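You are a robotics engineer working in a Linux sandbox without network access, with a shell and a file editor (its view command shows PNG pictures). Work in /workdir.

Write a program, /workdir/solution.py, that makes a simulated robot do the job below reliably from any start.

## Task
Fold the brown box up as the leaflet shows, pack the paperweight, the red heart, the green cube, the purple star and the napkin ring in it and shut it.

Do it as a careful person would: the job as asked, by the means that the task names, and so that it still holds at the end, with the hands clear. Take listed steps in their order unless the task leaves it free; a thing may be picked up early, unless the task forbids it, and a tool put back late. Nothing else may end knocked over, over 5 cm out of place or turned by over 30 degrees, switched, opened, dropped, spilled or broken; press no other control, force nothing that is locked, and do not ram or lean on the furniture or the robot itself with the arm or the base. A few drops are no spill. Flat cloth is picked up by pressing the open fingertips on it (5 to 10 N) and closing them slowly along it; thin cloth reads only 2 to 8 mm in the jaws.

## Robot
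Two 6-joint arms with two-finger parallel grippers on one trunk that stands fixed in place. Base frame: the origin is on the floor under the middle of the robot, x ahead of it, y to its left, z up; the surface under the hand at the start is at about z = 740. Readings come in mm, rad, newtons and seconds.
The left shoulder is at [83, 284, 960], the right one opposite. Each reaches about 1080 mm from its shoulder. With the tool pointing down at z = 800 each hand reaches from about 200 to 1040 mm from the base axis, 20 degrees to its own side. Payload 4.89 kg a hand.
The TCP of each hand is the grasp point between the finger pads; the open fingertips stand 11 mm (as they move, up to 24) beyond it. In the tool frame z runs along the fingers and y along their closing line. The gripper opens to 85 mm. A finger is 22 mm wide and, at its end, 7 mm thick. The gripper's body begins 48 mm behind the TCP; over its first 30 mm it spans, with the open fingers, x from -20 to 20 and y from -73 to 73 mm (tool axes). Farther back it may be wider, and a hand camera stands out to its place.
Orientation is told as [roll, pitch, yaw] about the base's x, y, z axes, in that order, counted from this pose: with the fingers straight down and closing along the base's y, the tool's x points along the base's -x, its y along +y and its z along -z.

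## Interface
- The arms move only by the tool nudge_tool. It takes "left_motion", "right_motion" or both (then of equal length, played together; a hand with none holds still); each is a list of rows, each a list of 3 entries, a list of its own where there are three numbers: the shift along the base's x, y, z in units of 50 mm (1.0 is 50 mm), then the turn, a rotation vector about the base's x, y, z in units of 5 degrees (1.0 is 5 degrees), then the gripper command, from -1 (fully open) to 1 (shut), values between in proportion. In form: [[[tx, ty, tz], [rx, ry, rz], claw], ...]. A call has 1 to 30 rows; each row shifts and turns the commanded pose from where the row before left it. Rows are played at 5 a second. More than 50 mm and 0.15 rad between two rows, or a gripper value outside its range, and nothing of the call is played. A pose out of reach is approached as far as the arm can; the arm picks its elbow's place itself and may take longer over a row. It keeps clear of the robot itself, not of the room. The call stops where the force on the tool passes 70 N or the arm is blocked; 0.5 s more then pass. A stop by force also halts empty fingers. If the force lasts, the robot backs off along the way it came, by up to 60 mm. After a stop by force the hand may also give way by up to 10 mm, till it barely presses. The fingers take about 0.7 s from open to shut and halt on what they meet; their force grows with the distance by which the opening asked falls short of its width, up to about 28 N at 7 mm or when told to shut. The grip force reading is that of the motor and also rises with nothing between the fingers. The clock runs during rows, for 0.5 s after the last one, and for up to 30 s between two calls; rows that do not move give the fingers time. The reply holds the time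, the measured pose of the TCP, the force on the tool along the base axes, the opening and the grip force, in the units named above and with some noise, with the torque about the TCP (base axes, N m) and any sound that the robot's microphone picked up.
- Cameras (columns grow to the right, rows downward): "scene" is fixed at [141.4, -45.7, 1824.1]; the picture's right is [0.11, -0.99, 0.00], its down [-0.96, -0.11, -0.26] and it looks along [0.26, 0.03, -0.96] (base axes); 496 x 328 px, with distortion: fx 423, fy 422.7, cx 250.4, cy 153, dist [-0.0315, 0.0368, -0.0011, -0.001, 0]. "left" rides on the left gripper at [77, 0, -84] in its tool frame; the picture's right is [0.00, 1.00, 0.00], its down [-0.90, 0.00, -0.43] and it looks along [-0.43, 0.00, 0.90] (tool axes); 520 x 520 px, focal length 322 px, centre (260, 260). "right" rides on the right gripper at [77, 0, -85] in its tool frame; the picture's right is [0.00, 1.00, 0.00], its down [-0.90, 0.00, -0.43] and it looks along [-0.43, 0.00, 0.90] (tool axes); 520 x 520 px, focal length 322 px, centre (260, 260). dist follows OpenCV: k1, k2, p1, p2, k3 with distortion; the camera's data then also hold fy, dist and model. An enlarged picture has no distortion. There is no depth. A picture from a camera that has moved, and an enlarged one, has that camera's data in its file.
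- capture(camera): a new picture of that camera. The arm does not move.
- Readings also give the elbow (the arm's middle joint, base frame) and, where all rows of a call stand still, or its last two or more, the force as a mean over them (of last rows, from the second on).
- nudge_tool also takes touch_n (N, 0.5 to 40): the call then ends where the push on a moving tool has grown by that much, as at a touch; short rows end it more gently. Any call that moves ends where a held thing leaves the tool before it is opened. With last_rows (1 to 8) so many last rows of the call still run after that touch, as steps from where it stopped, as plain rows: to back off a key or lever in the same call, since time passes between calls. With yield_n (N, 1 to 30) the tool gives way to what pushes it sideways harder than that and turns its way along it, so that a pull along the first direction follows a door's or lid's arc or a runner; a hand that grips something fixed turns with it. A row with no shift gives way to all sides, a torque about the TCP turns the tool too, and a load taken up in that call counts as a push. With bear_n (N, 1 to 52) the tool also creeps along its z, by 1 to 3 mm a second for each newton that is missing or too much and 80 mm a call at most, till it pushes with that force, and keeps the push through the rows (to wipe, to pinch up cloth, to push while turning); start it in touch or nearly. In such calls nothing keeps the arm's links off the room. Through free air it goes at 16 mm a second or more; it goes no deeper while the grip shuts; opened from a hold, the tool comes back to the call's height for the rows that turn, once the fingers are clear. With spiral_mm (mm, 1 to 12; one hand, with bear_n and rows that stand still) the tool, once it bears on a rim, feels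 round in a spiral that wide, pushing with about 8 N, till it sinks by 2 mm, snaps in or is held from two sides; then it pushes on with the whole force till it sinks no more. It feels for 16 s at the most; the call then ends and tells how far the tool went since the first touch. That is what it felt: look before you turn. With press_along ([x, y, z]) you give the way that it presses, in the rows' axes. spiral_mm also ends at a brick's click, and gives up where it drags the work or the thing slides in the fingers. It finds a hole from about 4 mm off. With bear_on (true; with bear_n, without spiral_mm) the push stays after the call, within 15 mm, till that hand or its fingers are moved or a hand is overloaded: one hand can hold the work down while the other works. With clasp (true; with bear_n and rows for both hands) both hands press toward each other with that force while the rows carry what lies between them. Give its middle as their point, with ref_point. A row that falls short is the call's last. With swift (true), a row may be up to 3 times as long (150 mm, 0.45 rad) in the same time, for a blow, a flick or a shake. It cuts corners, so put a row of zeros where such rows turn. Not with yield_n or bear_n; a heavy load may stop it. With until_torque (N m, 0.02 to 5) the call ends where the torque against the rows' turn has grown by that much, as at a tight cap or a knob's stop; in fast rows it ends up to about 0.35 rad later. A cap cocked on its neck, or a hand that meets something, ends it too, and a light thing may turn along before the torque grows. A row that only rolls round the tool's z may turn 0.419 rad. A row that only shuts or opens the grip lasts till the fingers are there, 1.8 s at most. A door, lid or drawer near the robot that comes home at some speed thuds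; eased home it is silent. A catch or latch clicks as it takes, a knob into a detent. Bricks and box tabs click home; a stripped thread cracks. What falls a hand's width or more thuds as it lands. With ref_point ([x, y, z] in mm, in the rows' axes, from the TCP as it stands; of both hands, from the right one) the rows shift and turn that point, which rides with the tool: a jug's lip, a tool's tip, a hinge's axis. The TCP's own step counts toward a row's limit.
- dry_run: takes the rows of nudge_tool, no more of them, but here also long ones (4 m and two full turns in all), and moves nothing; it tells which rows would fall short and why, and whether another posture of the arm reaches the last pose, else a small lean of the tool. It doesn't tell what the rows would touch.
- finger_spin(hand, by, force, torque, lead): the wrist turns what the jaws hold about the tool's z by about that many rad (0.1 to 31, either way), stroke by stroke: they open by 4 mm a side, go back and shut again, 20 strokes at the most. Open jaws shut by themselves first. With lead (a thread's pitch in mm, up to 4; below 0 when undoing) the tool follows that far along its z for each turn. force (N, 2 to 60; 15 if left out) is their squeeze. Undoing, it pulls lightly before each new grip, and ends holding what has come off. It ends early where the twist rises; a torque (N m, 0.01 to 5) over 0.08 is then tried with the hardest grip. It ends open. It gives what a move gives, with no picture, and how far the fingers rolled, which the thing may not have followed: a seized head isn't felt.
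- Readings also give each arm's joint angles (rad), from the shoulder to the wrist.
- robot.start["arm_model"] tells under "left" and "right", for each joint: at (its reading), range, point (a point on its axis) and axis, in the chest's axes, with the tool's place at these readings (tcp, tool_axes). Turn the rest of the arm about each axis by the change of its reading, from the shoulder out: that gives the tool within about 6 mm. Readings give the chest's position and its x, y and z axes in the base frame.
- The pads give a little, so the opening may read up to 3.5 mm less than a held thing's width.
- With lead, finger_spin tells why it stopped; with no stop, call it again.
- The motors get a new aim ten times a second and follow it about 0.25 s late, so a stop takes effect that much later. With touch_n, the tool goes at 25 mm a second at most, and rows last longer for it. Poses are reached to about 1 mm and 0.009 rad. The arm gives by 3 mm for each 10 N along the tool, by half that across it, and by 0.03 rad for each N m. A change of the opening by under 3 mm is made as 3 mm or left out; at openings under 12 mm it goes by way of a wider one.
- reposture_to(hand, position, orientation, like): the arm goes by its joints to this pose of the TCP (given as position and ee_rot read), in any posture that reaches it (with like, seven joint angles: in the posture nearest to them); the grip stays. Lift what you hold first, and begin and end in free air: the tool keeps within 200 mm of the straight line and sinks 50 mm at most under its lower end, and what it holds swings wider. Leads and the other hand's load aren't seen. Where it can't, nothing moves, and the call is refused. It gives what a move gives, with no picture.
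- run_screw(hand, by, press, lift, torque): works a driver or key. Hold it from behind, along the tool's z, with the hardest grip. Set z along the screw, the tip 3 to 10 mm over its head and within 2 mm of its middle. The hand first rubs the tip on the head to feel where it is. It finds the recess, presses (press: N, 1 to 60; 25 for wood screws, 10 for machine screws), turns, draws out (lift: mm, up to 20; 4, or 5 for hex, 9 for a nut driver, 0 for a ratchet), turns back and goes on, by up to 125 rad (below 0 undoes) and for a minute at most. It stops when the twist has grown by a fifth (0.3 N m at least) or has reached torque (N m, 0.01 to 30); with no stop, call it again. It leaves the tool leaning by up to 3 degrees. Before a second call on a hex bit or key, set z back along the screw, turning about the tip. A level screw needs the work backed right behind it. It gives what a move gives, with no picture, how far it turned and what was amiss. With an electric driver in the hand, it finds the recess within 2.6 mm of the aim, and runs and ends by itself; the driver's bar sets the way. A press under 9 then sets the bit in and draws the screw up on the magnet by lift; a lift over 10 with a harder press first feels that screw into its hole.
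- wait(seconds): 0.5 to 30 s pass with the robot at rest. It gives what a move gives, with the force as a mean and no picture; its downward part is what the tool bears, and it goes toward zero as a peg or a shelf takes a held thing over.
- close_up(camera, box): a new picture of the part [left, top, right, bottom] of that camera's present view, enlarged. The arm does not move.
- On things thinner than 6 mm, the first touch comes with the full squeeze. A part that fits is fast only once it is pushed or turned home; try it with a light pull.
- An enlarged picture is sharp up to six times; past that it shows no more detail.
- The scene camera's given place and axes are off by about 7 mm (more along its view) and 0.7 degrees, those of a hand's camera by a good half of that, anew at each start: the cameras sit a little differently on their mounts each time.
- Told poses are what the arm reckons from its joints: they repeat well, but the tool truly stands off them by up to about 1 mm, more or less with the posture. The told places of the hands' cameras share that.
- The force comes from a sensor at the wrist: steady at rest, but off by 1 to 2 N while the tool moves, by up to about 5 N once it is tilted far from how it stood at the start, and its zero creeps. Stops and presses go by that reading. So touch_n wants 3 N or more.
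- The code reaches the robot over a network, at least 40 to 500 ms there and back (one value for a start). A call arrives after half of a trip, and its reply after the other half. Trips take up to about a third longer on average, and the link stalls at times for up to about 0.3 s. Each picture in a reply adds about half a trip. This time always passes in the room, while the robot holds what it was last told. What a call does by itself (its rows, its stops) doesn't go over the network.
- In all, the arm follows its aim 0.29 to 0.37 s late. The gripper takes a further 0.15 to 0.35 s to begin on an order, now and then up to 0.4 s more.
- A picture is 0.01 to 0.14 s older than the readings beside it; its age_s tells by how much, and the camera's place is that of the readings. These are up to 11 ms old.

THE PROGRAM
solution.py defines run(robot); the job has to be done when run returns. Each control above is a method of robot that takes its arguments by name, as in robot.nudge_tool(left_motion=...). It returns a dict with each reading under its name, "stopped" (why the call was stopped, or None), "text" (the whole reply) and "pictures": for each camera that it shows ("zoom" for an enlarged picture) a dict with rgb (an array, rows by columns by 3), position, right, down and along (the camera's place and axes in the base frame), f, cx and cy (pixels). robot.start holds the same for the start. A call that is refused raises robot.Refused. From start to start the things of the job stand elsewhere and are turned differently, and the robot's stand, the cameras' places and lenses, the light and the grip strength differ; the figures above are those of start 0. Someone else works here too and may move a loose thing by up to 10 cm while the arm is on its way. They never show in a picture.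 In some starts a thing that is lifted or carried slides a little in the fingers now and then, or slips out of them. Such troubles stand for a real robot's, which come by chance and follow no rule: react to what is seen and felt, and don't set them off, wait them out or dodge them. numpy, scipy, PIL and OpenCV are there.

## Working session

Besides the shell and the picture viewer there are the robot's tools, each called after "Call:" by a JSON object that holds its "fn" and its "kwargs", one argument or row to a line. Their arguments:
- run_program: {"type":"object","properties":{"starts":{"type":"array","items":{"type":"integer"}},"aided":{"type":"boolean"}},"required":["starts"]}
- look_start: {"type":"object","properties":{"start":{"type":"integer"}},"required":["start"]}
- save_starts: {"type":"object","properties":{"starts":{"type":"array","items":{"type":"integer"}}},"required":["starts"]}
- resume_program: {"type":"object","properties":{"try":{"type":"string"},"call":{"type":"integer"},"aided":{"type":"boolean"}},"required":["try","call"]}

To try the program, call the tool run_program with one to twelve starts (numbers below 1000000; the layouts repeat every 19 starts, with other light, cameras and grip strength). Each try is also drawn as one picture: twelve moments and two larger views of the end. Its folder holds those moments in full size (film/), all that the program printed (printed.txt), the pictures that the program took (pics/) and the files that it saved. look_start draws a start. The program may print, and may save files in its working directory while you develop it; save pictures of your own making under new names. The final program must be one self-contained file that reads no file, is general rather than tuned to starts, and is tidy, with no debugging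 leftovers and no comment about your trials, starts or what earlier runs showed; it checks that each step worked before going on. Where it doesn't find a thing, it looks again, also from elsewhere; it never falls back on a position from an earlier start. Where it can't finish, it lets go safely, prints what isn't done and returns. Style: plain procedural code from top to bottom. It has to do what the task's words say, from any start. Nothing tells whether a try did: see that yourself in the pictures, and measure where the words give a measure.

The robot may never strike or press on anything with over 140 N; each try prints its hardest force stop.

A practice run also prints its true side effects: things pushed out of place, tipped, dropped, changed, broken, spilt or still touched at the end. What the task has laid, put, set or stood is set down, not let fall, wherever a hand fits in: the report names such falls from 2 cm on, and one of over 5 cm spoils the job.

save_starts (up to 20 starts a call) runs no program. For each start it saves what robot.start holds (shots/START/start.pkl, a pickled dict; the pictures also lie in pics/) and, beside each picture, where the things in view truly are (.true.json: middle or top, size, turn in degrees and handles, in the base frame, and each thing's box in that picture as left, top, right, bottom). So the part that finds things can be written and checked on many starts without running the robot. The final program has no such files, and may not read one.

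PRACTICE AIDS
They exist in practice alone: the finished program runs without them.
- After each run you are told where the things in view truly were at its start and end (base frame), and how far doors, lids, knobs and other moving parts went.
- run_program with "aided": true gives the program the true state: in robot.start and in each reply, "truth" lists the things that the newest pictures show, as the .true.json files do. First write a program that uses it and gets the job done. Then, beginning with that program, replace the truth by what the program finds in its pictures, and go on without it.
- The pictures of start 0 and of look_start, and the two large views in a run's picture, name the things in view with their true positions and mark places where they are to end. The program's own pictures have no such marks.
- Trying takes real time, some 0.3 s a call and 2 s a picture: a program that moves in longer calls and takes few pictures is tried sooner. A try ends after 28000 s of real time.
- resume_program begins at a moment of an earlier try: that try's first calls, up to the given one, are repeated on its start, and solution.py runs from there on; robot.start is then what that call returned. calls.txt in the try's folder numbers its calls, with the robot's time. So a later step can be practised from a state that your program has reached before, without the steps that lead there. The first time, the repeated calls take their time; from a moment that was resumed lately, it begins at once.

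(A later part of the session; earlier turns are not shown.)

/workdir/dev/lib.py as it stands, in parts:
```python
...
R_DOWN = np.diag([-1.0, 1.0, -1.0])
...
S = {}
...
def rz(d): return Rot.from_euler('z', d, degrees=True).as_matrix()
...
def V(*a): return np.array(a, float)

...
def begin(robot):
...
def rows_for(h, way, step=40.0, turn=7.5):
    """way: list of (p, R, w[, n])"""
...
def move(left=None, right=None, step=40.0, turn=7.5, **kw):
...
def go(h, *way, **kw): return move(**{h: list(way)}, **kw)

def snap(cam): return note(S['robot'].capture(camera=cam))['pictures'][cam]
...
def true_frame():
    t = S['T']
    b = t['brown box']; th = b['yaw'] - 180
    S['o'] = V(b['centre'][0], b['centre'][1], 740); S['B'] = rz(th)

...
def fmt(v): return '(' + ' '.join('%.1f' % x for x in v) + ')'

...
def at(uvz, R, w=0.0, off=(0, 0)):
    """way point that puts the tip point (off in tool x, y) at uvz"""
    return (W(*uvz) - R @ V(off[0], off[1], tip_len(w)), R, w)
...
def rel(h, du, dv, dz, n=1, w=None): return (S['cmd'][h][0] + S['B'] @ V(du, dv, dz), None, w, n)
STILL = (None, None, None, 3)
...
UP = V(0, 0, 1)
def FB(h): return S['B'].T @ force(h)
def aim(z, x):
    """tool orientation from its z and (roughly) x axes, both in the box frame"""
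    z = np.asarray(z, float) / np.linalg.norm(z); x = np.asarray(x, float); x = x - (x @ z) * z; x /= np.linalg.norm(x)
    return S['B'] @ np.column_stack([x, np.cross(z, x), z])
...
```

View /workdir/view/a.png

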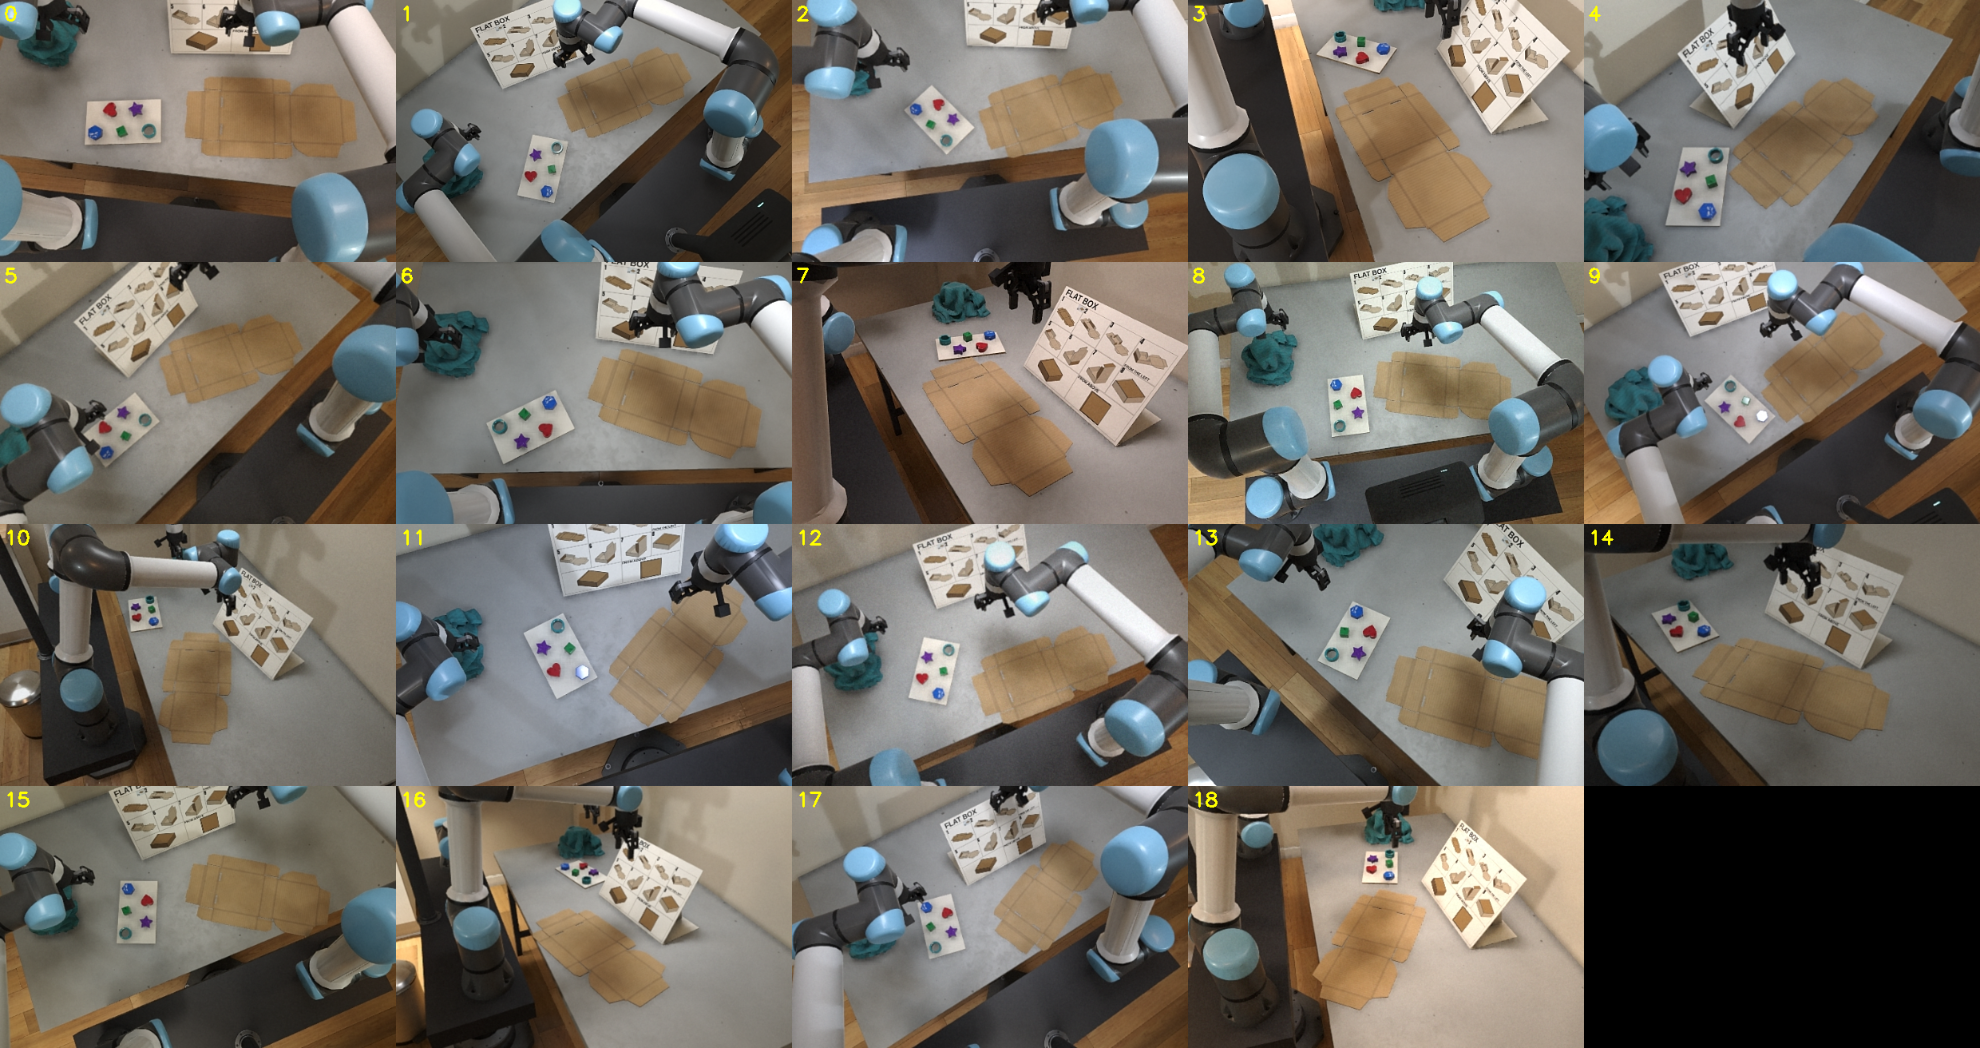

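```bash
cd /workdir; cat > dev/e9.py <<'E'

def true_frame3():
    snap('right'); t = S['T']
    b = V(*t['brown box']['centre']); th = t['brown box']['yaw'] - 180
    S['o'] = V(b[0], b[1], 740); S['B'] = rz(th); print('box', b, (th + 180) % 360 - 180)
def run(robot):
    begin(robot); true_frame3()
    for yaw in (-90, 0, 90, 135):
        keep = dict(S['cmd']); w = dict(S['w'])
        R = rz(yaw) @ R_DOWN
        rows = rows_for('right', [(V(450, -400, 900), R, None)] + [(V(x, -400, 775), R, None) for x in range(400, 230, -10)], 4000, 400)
        r = robot.dry_run(right_motion=rows); print(yaw, r['text'][:700]); S['cmd'] = keep; S['w'] = w
    go('left', (V(500, 350, 1000), None, None))
    R = aim(-UP, V(0, -1, 0))
    go('right', at((0, 0, 100), R, 85), at((0, 0, 12), R, 85))
    go('right', rel('right', 0, 0, -14, 8), touch_n=4)
    go('right', rel('right', 0, 0, -1.5), STILL); print(fmt(FB('right')))
    p0, R0 = S['cmd']['right']
    go('right', (p0 + V(0, -30, 0), R0, None, 5), STILL); print(fmt(FB('right'))); true_frame3()
    go('right', (p0 + V(0, -30, 0), rz(20) @ R0, None, 5), STILL); print(fmt(FB('right'))); true_frame3()
    go('right', (p0 + V(0, -70, 0), rz(41) @ R0, None, 8), STILL); print(fmt(FB('right'))); true_frame3()
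    go('right', rel('right', 0, 0, 50))
E
cat dev/lib.py dev/e9.py > solution.py
```

```text
(no output)
```

Call:
{"fn": "run_program", "kwargs": {
  "starts": [15],
  "aided": true
}}

```text
start 15: the program ran to its end; ended at 21 s after 16 calls; force stops 0; side effects: none; picture: runs/028_start15/film.png
truly, at the start (base frame, mm): brown box middle [428.0, -198.0, 741.0], turned 147.0 degrees; paperweight middle [599.0, 207.0, 757.0], turned 68.0 degrees; brown box inside top [427.0, -199.0, 743.0], turned 147.0 degrees; red heart middle [530.0, 153.0, 757.0], turned 79.0 degrees; green cube middle [518.0, 240.0, 762.0], turned 90.0 degrees; purple star middle [446.0, 187.0, 757.0], turned 101.0 degrees; napkin ring middle [437.0, 274.0, 759.0], turned 112.0 degrees; small carrying board middle [503.0, 205.0, 744.0], turned 68.0 degrees; brown box left side middle [523.0, -259.0, 741.0], turned to -0.0 degrees (shut 90.0, open 0.0); brown box left front ear middle [587.0, -161.0, 741.0], turned to -0.0 degrees (shut 90.0, open 0.0); box leaflet middle [798.0, -90.0, 873.0], turned -88.0 degrees; teal t-shirt middle [657.0, 518.0, 786.0], its own corners (two of the hem, then the upper outer ends) [[662.0, 546.0, 786.0], [564.0, 508.0, 741.0], [640.0, 544.0, 741.0], [730.0, 399.0, 741.0]], the middle of its top edge [645.0, 489.0, 747.0], 12% lying open; brown box left back ear middle [459.0, -358.0, 741.0], turned to 0.0 degrees (shut 90.0, open 0.0); brown box front wall middle [493.0, -99.0, 741.0], turned to -0.0 degrees (shut 90.0, open 0.0); brown box wall top middle [509.0, -73.0, 741.0], turned to -0.0 degrees (shut 90.0, open 0.0); brown box inner wall middle [525.0, -49.0, 741.0], turned to -0.0 degrees (shut 90.0, open 0.0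)
truly, at the end (base frame, mm): brown box middle [430.0, -233.0, 741.0], turned 149.0 degrees; paperweight middle [599.0, 207.0, 757.0], turned 68.0 degrees; brown box inside top [429.0, -235.0, 743.0], turned 149.0 degrees; red heart middle [530.0, 153.0, 757.0], turned 79.0 degrees; green cube middle [518.0, 240.0, 762.0], turned 90.0 degrees; purple star middle [446.0, 187.0, 757.0], turned 101.0 degrees; napkin ring middle [437.0, 274.0, 759.0], turned 112.0 degrees; brown box back wall middle [369.0, -335.0, 742.0], turned to 0.0 degrees (shut 90.0, open 0.0); brown box left side middle [527.0, -292.0, 742.0], turned to 0.2 degrees (shut 90.0, open 0.0); brown box left back ear middle [466.0, -393.0, 742.0], turned to 0.1 degrees (shut 90.0, open 0.0); brown box right side middle [333.0, -175.0, 742.0], turned to 0.1 degrees (shut 90.0, open 0.0); brown box front wall middle [492.0, -132.0, 742.0], turned to 0.0 degrees (shut 90.0, open 0.0); brown box right back ear middle [273.0, -275.0, 742.0], turned to 0.1 degrees (shut 90.0, open 0.0); brown box left front ear middle [588.0, -192.0, 742.0], turned to -0.0 degrees (shut 90.0, open 0.0); brown box wall top middle [507.0, -107.0, 742.0], turned to 0.0 degrees (shut 90.0, open 0.0); brown box right front ear middle [395.0, -74.0, 742.0], turned to 0.0 degrees (shut 90.0, open 0.0)
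truly, parts that move: brown box left side turns from 90 (shut) to 0 (open) degrees: -0 at the start, -0 to 0.2 on the way, 0.2 at the end; brown box left front ear turns from 90 (shut) to 0 (open) degrees: -0 at the start, -0 to -0 on the way, -0 at the end; brown box left back ear turns from 90 (shut) to 0 (open) degrees: 0 at the start, 0 to 0.1 on the way, 0.1 at the end; brown box front wall turns from 90 (shut) to 0 (open) degrees: -0 at the start, -0 to -0 on the way, 0 at the end; brown box wall top turns from 90 (shut) to 0 (open) degrees: -0 at the start, -0 to -0 on the way, 0 at the end; brown box inner wall turns from 90 (shut) to 0 (open) degrees: -0 at the start, -0 to -0 on the way, -0 at the end; brown box right side turns from 90 (shut) to 0 (open) degrees: 0 at the start, 0 to 0.1 on the way, 0.1 at the end; brown box back wall turns from 90 (shut) to 0 (open) degrees: -0 at the start, -0 to -0 on the way, 0 at the end
box [ 428. -198.  741.] -33.0
-90 right hand would fall short: row 10, 11, 12, 13, 14, 15, 16, 17, 18 (row 10: the arm would meet the robot's body; short by 11.0 mm and 0.0 rad; no clear posture reaches the last pose from here; it does with the tool turned by [-0.262, 0.0, 0.0] rad about the base axes)
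0 right hand would fall short: row 10, 11, 12, 13, 14, 15, 16, 17, 18 (row 10: the arm would meet the robot's body; short by 11.0 mm and 0.0 rad; no clear posture reaches the last pose from here; it does with the tool turned by [-0.262, 0.0, 0.0] rad about the base axes)
90 right hand would fall short: row 10, 11, 12, 13, 14, 15, 16, 17, 18 (row 10: the arm would meet the robot's body; short by 11.0 mm and 0.0 rad; no clear posture reaches the last pose from here; it does with the tool turned by [-0.262, 0.0, 0.0] rad about the base axes)
135 right hand would fall short: row 10, 11, 12, 13, 14, 15, 16, 17, 18 (row 10: the arm would meet the robot's body; short by 11.0 mm and 0.0 rad; no clear posture reaches the last pose from here; it does with the tool turned by [-0.262, 0.0, 0.0] rad about the base axes)
(-0.4 -0.1 2.9)
(-1.1 1.9 6.6)
box [ 429. -214.  741.] -33.0
(-0.0 0.6 6.8)
box [ 429. -213.  741.] -33.0
(-1.8 2.2 6.5)
box [ 430. -233.  741.] -31.0
```

```bash
cd /workdir
cat > dev/e10.py <<'E'

def run(robot):
    begin(robot); true_frame()
    park = {'left': V(380, 430, 1130), 'right': V(380, -520, 1130)}
    move(left=[(V(420, 200, 1216), R_DOWN, 85)], right=[(V(420, -200, 1216), R_DOWN, 85)])
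    snap('right'); snap('left')
    for h, o in (('right', 'left'), ('left', 'right')):
        go(o, (park[o], R_DOWN, 85))
        for c, v, z in (((-1, 0), -70, 330), ((0, -1), -170, 300), ((0, 1), 20, 300), ((-1, 0), 60, 170)):
            if h == 'left' and v < -100: v = -100
            go(h, at((0, v, z), aim(-UP, V(*c, 0)), 85), STILL); snap(h)
        go(h, (park[h], R_DOWN, 85))
E
cat dev/lib.py dev/e10.py > solution.py
```

```text
(no output)
```

Call:
{"fn": "run_program", "kwargs": {
  "starts": [7,9,12,14,15],
  "aided": true
}}

```text
start 7: the program ran to its end; ended at 33 s after 23 calls; force stops 2, the hardest at 87 N; side effects: none; picture: runs/029_start7/film.png
truly, at the start (base frame, mm): brown box middle [477.0, 54.0, 741.0], turned 178.0 degrees; paperweight middle [692.0, 328.0, 757.0], turned 70.0 degrees; brown box inside top [477.0, 53.0, 743.0], turned 178.0 degrees; red heart middle [626.0, 271.0, 757.0], turned 81.0 degrees; green cube middle [609.0, 358.0, 762.0], turned 92.0 degrees; purple star middle [539.0, 301.0, 757.0], turned 103.0 degrees; napkin ring middle [527.0, 388.0, 759.0], turned 114.0 degrees; brown box left back ear middle [586.0, -68.0, 741.0], turned to 0.0 degrees (shut 90.0, open 0.0); box leaflet middle [780.0, -109.0, 873.0], turned -92.0 degrees; brown box back wall middle [473.0, -64.0, 741.0], turned to -0.0 degrees (shut 90.0, open 0.0); brown box left side middle [591.0, 50.0, 741.0], turned to 0.0 degrees (shut 90.0, open 0.0); brown box left lid wing middle [571.0, -184.0, 741.0], turned to 0.0 degrees (shut 90.0, open 0.0); brown box lid middle [468.0, -177.0, 741.0], turned to 0.0 degrees (shut 90.0, open 0.0); brown box right back ear middle [360.0, -58.0, 741.0], turned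 to 0.0 degrees (shut 90.0, open 0.0); brown box left front ear middle [595.0, 167.0, 741.0], turned to -0.0 degrees (shut 90.0, open 0.0); brown box right side middle [364.0, 59.0, 741.0], turned to 0.0 degrees (shut 90.0, open 0.0)
truly, at the end (base frame, mm): brown box middle [477.0, 54.0, 741.0], turned 178.0 degrees; paperweight middle [692.0, 328.0, 757.0], turned 70.0 degrees; brown box inside top [477.0, 53.0, 743.0], turned 178.0 degrees; red heart middle [626.0, 271.0, 757.0], turned 81.0 degrees; green cube middle [609.0, 358.0, 762.0], turned 92.0 degrees; purple star middle [539.0, 301.0, 757.0], turned 103.0 degrees; napkin ring middle [527.0, 388.0, 759.0], turned 114.0 degrees; brown box back wall middle [473.0, -64.0, 741.0], turned to -0.0 degrees (shut 90.0, open 0.0); brown box left back ear middle [586.0, -68.0, 741.0], turned to 0.0 degrees (shut 90.0, open 0.0); brown box left side middle [591.0, 50.0, 741.0], turned to 0.0 degrees (shut 90.0, open 0.0); brown box right back ear middle [360.0, -58.0, 741.0], turned to 0.0 degrees (shut 90.0, open 0.0); brown box lid middle [468.0, -177.0, 741.0], turned to 0.0 degrees (shut 90.0, open 0.0); brown box right side middle [364.0, 59.0, 741.0], turned to 0.0 degrees (shut 90.0, open 0.0); brown box left lid wing middle [571.0, -184.0, 741.0], turned to 0.0 degrees (shut 90.0, open 0.0); brown box right lid wing middle [365.0, -176.0, 741.0], turned to 0.0 degrees (shut 90.0, open 0.0); brown box front wall middle [482.0, 173.0, 741.0], turned to -0.0 degrees (shut 90.0, open 0.0)
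truly, parts that move: brown box left back ear turns from 90 (shut) to 0 (open) degrees: 0 at the start, 0 to 0 on the way, 0 at the end; brown box back wall turns from 90 (shut) to 0 (open) degrees: -0 at the start, -0 to -0 on the way, -0 at the end; brown box left side turns from 90 (shut) to 0 (open) degrees: 0 at the start, 0 to 0 on the way, 0 at the end; brown box left lid wing turns from 90 (shut) to 0 (open) degrees: 0 at the start, 0 to 0 on the way, 0 at the end; brown box lid turns from 90 (shut) to 0 (open) degrees: 0 at the start, 0 to 0 on the way, 0 at the end; brown box right back ear turns from 90 (shut) to 0 (open) degrees: 0 at the start, 0 to 0 on the way, 0 at the end; brown box left front ear turns from 90 (shut) to 0 (open) degrees: -0 at the start, -0 to -0 on the way, -0 at the end; brown box right side turns from 90 (shut) to 0 (open) degrees: 0 at the start, 0 to 0 on the way, 0 at the end
   SHORT right 62 59 
   SHORT right 164 149 
   SHORT right 538 152 
   SHORT right 539 152 
   STOP: stopped in row 11 (right hand): the force on the tool passed its limit
   STOP: stopped in row 5 (right hand): the force on the tool passed its limit

start 9: the program ran to its end; ended at 39 s after 23 calls; force stops 2, the hardest at 89 N; side effects: none; picture: runs/029_start9/film.png
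truly, at the start (base frame, mm): brown box middle [404.0, -183.0, 741.0], turned -173.0 degrees; paperweight middle [375.0, 76.0, 757.0], turned -77.0 degrees; brown box inside top [404.0, -185.0, 743.0], turned -173.0 degrees; red heart middle [400.0, 159.0, 757.0], turned -66.0 degrees; green cube middle [460.0, 95.0, 762.0], turned -55.0 degrees; purple star middle [488.0, 181.0, 757.0], turned -44.0 degrees; napkin ring middle [546.0, 115.0, 759.0], turned -33.0 degrees; brown box left side middle [516.0, -170.0, 741.0], turned to 0.0 degrees (shut 90.0, open 0.0); brown box left front ear middle [503.0, -54.0, 741.0], turned to -0.0 degrees (shut 90.0, open 0.0); small carrying board middle [452.0, 132.0, 744.0], turned -77.0 degrees; brown box left back ear middle [530.0, -287.0, 741.0], turned to 0.0 degrees (shut 90.0, open 0.0); brown box front wall middle [390.0, -66.0, 741.0], turned to -0.0 degrees (shut 90.0, open 0.0); brown box wall top middle [387.0, -36.0, 741.0], turned to -0.0 degrees (shut 90.0, open 0.0); brown box inner wall middle [384.0, -7.0, 741.0], turned to -0.0 degrees (shut 90.0, open 0.0); brown box back wall middle [418.0, -301.0, 741.0], turned to -0.0 degrees (shut 90.0, open 0.0); box leaflet middle [875.0, -83.0, 873.0], turned -101.0 degrees
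truly, at the end (base frame, mm): brown box middle [404.0, -183.0, 741.0], turned -173.0 degrees; paperweight middle [375.0, 76.0, 757.0], turned -77.0 degrees; brown box inside top [404.0, -185.0, 743.0], turned -173.0 degrees; red heart middle [400.0, 159.0, 757.0], turned -66.0 degrees; green cube middle [460.0, 95.0, 762.0], turned -55.0 degrees; purple star middle [488.0, 181.0, 757.0], turned -44.0 degrees; napkin ring middle [546.0, 115.0, 759.0], turned -33.0 degrees; brown box back wall middle [418.0, -301.0, 741.0], turned to -0.0 degrees (shut 90.0, open 0.0); brown box left back ear middle [530.0, -287.0, 741.0], turned to 0.0 degrees (shut 90.0, open 0.0); brown box right back ear middle [305.0, -313.0, 741.0], turned to 0.0 degrees (shut 90.0, open 0.0); brown box lid middle [431.0, -413.0, 741.0], turned to 0.0 degrees (shut 90.0, open 0.0); brown box left side middle [516.0, -170.0, 741.0], turned to 0.0 degrees (shut 90.0, open 0.0); brown box left lid wing middle [533.0, -405.0, 741.0], turned to 0.0 degrees (shut 90.0, open 0.0); brown box right side middle [292.0, -196.0, 741.0], turned to 0.0 degrees (shut 90.0, open 0.0); brown box right lid wing middle [329.0, -428.0, 741.0], turned to 0.0 degrees (shut 90.0, open 0.0); brown box front wall middle [390.0, -66.0, 741.0], turned to -0.0 degrees (shut 90.0, open 0.0)
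truly, parts that move: brown box left side turns from 90 (shut) to 0 (open) degrees: 0 at the start, 0 to 0 on the way, 0 at the end; brown box left front ear turns from 90 (shut) to 0 (open) degrees: -0 at the start, -0 to -0 on the way, -0 at the end; brown box left back ear turns from 90 (shut) to 0 (open) degrees: 0 at the start, 0 to 0 on the way, 0 at the end; brown box front wall turns from 90 (shut) to 0 (open) degrees: -0 at the start, -0 to -0 on the way, -0 at the end; brown box wall top turns from 90 (shut) to 0 (open) degrees: -0 at the start, -0 to -0 on the way, -0 at the end; brown box inner wall turns from 90 (shut) to 0 (open) degrees: -0 at the start, -0 to -0 on the way, -0 at the end; brown box back wall turns from 90 (shut) to 0 (open) degrees: -0 at the start, -0 to -0 on the way, -0 at the end; brown box right back ear turns from 90 (shut) to 0 (open) degrees: 0 at the start, 0 to 0 on the way, 0 at the end
   SHORT right 100 98 
   SHORT right 190 172 
   SHORT right 268 179 
   SHORT right 268 179 
   STOP: stopped in row 18 (right hand): the force on the tool passed its limit
   STOP: stopped in row 5 (right hand): the force on the tool passed its limit

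start 12: the program ran to its end; ended at 36 s after 23 calls; force stops 2, the hardest at 104 N; side effects: none; picture: runs/029_start12/film.png
truly, at the start (base frame, mm): brown box middle [326.0, -185.0, 741.0], turned 177.0 degrees; paperweight middle [403.0, 153.0, 757.0], turned -124.0 degrees; brown box inside top [326.0, -187.0, 743.0], turned 177.0 degrees; red heart middle [481.0, 192.0, 757.0], turned -113.0 degrees; green cube middle [476.0, 104.0, 762.0], turned -102.0 degrees; purple star middle [558.0, 142.0, 757.0], turned -91.0 degrees; napkin ring middle [549.0, 55.0, 759.0], turned -80.0 degrees; teal t-shirt middle [657.0, 418.0, 786.0], its own corners (two of the hem, then the upper outer ends) [[662.0, 446.0, 786.0], [564.0, 408.0, 741.0], [640.0, 444.0, 741.0], [730.0, 299.0, 741.0]], the middle of its top edge [645.0, 389.0, 747.0], 12% lying open; small carrying board middle [497.0, 135.0, 744.0], turned -124.0 degrees; brown box left side middle [439.0, -191.0, 741.0], turned to -0.0 degrees (shut 90.0, open 0.0); brown box left front ear middle [445.0, -73.0, 741.0], turned to -0.0 degrees (shut 90.0, open 0.0); box leaflet middle [827.0, -176.0, 873.0], turned -92.0 degrees; brown box left back ear middle [434.0, -308.0, 741.0], turned to 0.0 degrees (shut 90.0, open 0.0); brown box front wall middle [332.0, -67.0, 741.0], turned to -0.0 degrees (shut 90.0, open 0.0); brown box wall top middle [334.0, -37.0, 741.0], turned to -0.0 degrees (shut 90.0, open 0.0); brown box inner wall middle [335.0, -8.0, 741.0], turned to -0.0 degrees (shut 90.0, open 0.0)
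truly, at the end (base frame, mm): brown box middle [326.0, -185.0, 741.0], turned 177.0 degrees; paperweight middle [403.0, 153.0, 757.0], turned -124.0 degrees; brown box inside top [326.0, -187.0, 743.0], turned 177.0 degrees; red heart middle [481.0, 192.0, 757.0], turned -113.0 degrees; green cube middle [476.0, 104.0, 762.0], turned -102.0 degrees; purple star middle [558.0, 142.0, 757.0], turned -91.0 degrees; napkin ring middle [549.0, 55.0, 759.0], turned -80.0 degrees; brown box back wall middle [321.0, -304.0, 741.0], turned to -0.0 degrees (shut 90.0, open 0.0); brown box left back ear middle [434.0, -308.0, 741.0], turned to 0.0 degrees (shut 90.0, open 0.0); brown box right back ear middle [208.0, -297.0, 741.0], turned to 0.0 degrees (shut 90.0, open 0.0); brown box left side middle [439.0, -191.0, 741.0], turned to -0.0 degrees (shut 90.0, open 0.0); brown box lid middle [315.0, -416.0, 741.0], turned to 0.0 degrees (shut 90.0, open 0.0); brown box right side middle [213.0, -180.0, 741.0], turned to -0.0 degrees (shut 90.0, open 0.0); brown box left lid wing middle [418.0, -425.0, 741.0], turned to 0.0 degrees (shut 90.0, open 0.0); brown box right lid wing middle [212.0, -415.0, 741.0], turned to 0.0 degrees (shut 90.0, open 0.0); brown box front wall middle [332.0, -67.0, 741.0], turned to -0.0 degrees (shut 90.0, open 0.0)
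truly, parts that move: brown box left side turns from 90 (shut) to 0 (open) degrees: -0 at the start, -0 to -0 on the way, -0 at the end; brown box left front ear turns from 90 (shut) to 0 (open) degrees: -0 at the start, -0 to -0 on the way, -0 at the end; brown box left back ear turns from 90 (shut) to 0 (open) degrees: 0 at the start, 0 to 0 on the way, 0 at the end; brown box front wall turns from 90 (shut) to 0 (open) degrees: -0 at the start, -0 to -0 on the way, -0 at the end; brown box wall top turns from 90 (shut) to 0 (open) degrees: -0 at the start, -0 to -0 on the way, -0 at the end; brown box inner wall turns from 90 (shut) to 0 (open) degrees: -0 at the start, -0 to -0 on the way, -0 at the end; brown box back wall turns from 90 (shut) to 0 (open) degrees: -0 at the start, -0 to -0 on the way, -0 at the end; brown box right back ear turns from 90 (shut) to 0 (open) degrees: 0 at the start, 0 to 0 on the way, 0 at the end
   SHORT right 85 84 
   SHORT right 179 173 
   SHORT right 286 177 
   SHORT right 286 177 
   STOP: stopped in row 17 (left hand): the force on the tool passed its limit 
   STOP: stopped in row 4 (right hand): the force on the tool passed its limit

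start 14: the program ran to its end; ended at 38 s after 23 calls; force stops 2, the hardest at 83 N; side effects: none; picture: runs/029_start14/film.png
truly, at the start (base frame, mm): brown box middle [475.0, -246.0, 741.0], turned -154.0 degrees; paperweight middle [449.0, 40.0, 757.0], turned -9.0 degrees; brown box inside top [476.0, -247.0, 743.0], turned -154.0 degrees; red heart middle [381.0, 94.0, 757.0], turned 2.0 degrees; green cube middle [463.0, 127.0, 762.0], turned 13.0 degrees; purple star middle [393.0, 184.0, 757.0], turned 24.0 degrees; napkin ring middle [476.0, 214.0, 759.0], turned 35.0 degrees; brown box left back ear middle [628.0, -302.0, 741.0], turned to 0.0 degrees (shut 90.0, open 0.0); brown box left side middle [577.0, -196.0, 741.0], turned to 0.0 degrees (shut 90.0, open 0.0); box leaflet middle [790.0, -206.0, 873.0], turned -86.0 degrees; brown box back wall middle [527.0, -352.0, 741.0], turned to -0.0 degrees (shut 90.0, open 0.0); small carrying board middle [425.0, 132.0, 744.0], turned -9.0 degrees; brown box left lid wing middle [670.0, -412.0, 741.0], turned to 0.0 degrees (shut 90.0, open 0.0); brown box left front ear middle [526.0, -91.0, 741.0], turned to -0.0 degrees (shut 90.0, open 0.0); brown box lid middle [576.0, -454.0, 741.0], turned to 0.0 degrees (shut 90.0, open 0.0); brown box front wall middle [424.0, -139.0, 741.0], turned to -0.0 degrees (shut 90.0, open 0.0)
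truly, at the end (base frame, mm): brown box middle [475.0, -246.0, 741.0], turned -154.0 degrees; paperweight middle [449.0, 40.0, 757.0], turned -9.0 degrees; brown box inside top [476.0, -247.0, 743.0], turned -154.0 degrees; red heart middle [381.0, 94.0, 757.0], turned 2.0 degrees; green cube middle [463.0, 127.0, 762.0], turned 13.0 degrees; purple star middle [393.0, 184.0, 757.0], turned 24.0 degrees; napkin ring middle [476.0, 214.0, 759.0], turned 35.0 degrees; brown box back wall middle [527.0, -352.0, 741.0], turned to -0.0 degrees (shut 90.0, open 0.0); brown box lid middle [576.0, -454.0, 741.0], turned to 0.0 degrees (shut 90.0, open 0.0); brown box right back ear middle [425.0, -401.0, 741.0], turned to 0.0 degrees (shut 90.0, open 0.0); brown box left back ear middle [628.0, -302.0, 741.0], turned to 0.0 degrees (shut 90.0, open 0.0); brown box right lid wing middle [485.0, -502.0, 741.0], turned to 0.0 degrees (shut 90.0, open 0.0); brown box left lid wing middle [670.0, -412.0, 741.0], turned to 0.0 degrees (shut 90.0, open 0.0); brown box lid flap middle [623.0, -551.0, 741.0], turned to 0.0 degrees (shut 90.0, open 0.0); brown box right side middle [373.0, -295.0, 741.0], turned to 0.0 degrees (shut 90.0, open 0.0); brown box left side middle [577.0, -196.0, 741.0], turned to 0.0 degrees (shut 90.0, open 0.0)
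truly, parts that move: brown box left back ear turns from 90 (shut) to 0 (open) degrees: 0 at the start, 0 to 0 on the way, 0 at the end; brown box left side turns from 90 (shut) to 0 (open) degrees: 0 at the start, 0 to 0 on the way, 0 at the end; brown box back wall turns from 90 (shut) to 0 (open) degrees: -0 at the start, -0 to -0 on the way, -0 at the end; brown box left lid wing turns from 90 (shut) to 0 (open) degrees: 0 at the start, 0 to 0 on the way, 0 at the end; brown box left front ear turns from 90 (shut) to 0 (open) degrees: -0 at the start, -0 to -0 on the way, -0 at the end; brown box lid turns from 90 (shut) to 0 (open) degrees: 0 at the start, 0 to 0 on the way, 0 at the end; brown box front wall turns from 90 (shut) to 0 (open) degrees: -0 at the start, -0 to -0 on the way, -0 at the end; brown box right back ear turns from 90 (shut) to 0 (open) degrees: 0 at the start, 0 to 0 on the way, 0 at the end
   SHORT right 133 128 
   SHORT right 216 142 
   SHORT right 225 166 
   SHORT right 225 166 
   STOP: stopped in row 20 (right hand): the force on the tool passed its limit
   STOP: stopped in row 9 (left hand): the force on the tool passed its limit a

start 15: the program ran to its end; ended at 38 s after 23 calls; force stops 2, the hardest at 83 N; side effects: none; picture: runs/029_start15/film.png
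truly, at the start (base frame, mm): brown box middle [428.0, -198.0, 741.0], turned 147.0 degrees; paperweight middle [599.0, 207.0, 757.0], turned 68.0 degrees; brown box inside top [427.0, -199.0, 743.0], turned 147.0 degrees; red heart middle [530.0, 153.0, 757.0], turned 79.0 degrees; green cube middle [518.0, 240.0, 762.0], turned 90.0 degrees; purple star middle [446.0, 187.0, 757.0], turned 101.0 degrees; napkin ring middle [437.0, 274.0, 759.0], turned 112.0 degrees; small carrying board middle [503.0, 205.0, 744.0], turned 68.0 degrees; brown box left side middle [523.0, -259.0, 741.0], turned to -0.0 degrees (shut 90.0, open 0.0); brown box left front ear middle [587.0, -161.0, 741.0], turned to -0.0 degrees (shut 90.0, open 0.0); box leaflet middle [798.0, -90.0, 873.0], turned -88.0 degrees; teal t-shirt middle [657.0, 518.0, 786.0], its own corners (two of the hem, then the upper outer ends) [[662.0, 546.0, 786.0], [564.0, 508.0, 741.0], [640.0, 544.0, 741.0], [730.0, 399.0, 741.0]], the middle of its top edge [645.0, 489.0, 747.0], 12% lying open; brown box left back ear middle [459.0, -358.0, 741.0], turned to 0.0 degrees (shut 90.0, open 0.0); brown box front wall middle [493.0, -99.0, 741.0], turned to -0.0 degrees (shut 90.0, open 0.0); brown box wall top middle [509.0, -73.0, 741.0], turned to -0.0 degrees (shut 90.0, open 0.0); brown box inner wall middle [525.0, -49.0, 741.0], turned to -0.0 degrees (shut 90.0, open 0.0)
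truly, at the end (base frame, mm): brown box middle [428.0, -198.0, 741.0], turned 147.0 degrees; paperweight middle [599.0, 207.0, 757.0], turned 68.0 degrees; brown box inside top [427.0, -199.0, 743.0], turned 147.0 degrees; red heart middle [530.0, 153.0, 757.0], turned 79.0 degrees; green cube middle [518.0, 240.0, 762.0], turned 90.0 degrees; purple star middle [446.0, 187.0, 757.0], turned 101.0 degrees; napkin ring middle [437.0, 274.0, 759.0], turned 112.0 degrees; brown box back wall middle [364.0, -297.0, 741.0], turned to -0.0 degrees (shut 90.0, open 0.0); brown box left side middle [523.0, -259.0, 741.0], turned to -0.0 degrees (shut 90.0, open 0.0); brown box left back ear middle [459.0, -358.0, 741.0], turned to 0.0 degrees (shut 90.0, open 0.0); brown box right side middle [333.0, -136.0, 741.0], turned to 0.0 degrees (shut 90.0, open 0.0); brown box front wall middle [493.0, -99.0, 741.0], turned to -0.0 degrees (shut 90.0, open 0.0); brown box right back ear middle [270.0, -235.0, 741.0], turned to 0.0 degrees (shut 90.0, open 0.0); brown box left front ear middle [587.0, -161.0, 741.0], turned to -0.0 degrees (shut 90.0, open 0.0); brown box wall top middle [509.0, -73.0, 741.0], turned to -0.0 degrees (shut 90.0, open 0.0); brown box right front ear middle [397.0, -38.0, 741.0], turned to -0.0 degrees (shut 90.0, open 0.0)
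truly, parts that move: brown box left side turns from 90 (shut) to 0 (open) degrees: -0 at the start, -0 to -0 on the way, -0 at the end; brown box left front ear turns from 90 (shut) to 0 (open) degrees: -0 at the start, -0 to -0 on the way, -0 at the end; brown box left back ear turns from 90 (shut) to 0 (open) degrees: 0 at the start, 0 to 0 on the way, 0 at the end; brown box front wall turns from 90 (shut) to 0 (open) degrees: -0 at the start, -0 to -0 on the way, -0 at the end; brown box wall top turns from 90 (shut) to 0 (open) degrees: -0 at the start, -0 to -0 on the way, -0 at the end; brown box inner wall turns from 90 (shut) to 0 (open) degrees: -0 at the start, -0 to -0 on the way, -0 at the end; brown box back wall turns from 90 (shut) to 0 (open) degrees: -0 at the start, -0 to -0 on the way, -0 at the end; brown box right back ear turns from 90 (shut) to 0 (open) degrees: 0 at the start, 0 to 0 on the way, 0 at the end
   SHORT right 55 52 
   SHORT right 160 142 
   SHORT right 305 175 
   SHORT right 305 175 
   SHORT left 111 6 
   SHORT left 142 84 
   STOP: stopped in row 10 (left hand): the force on the tool passed its limit 
   STOP: stopped in row 5 (right hand): the force on the tool passed its limit
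```

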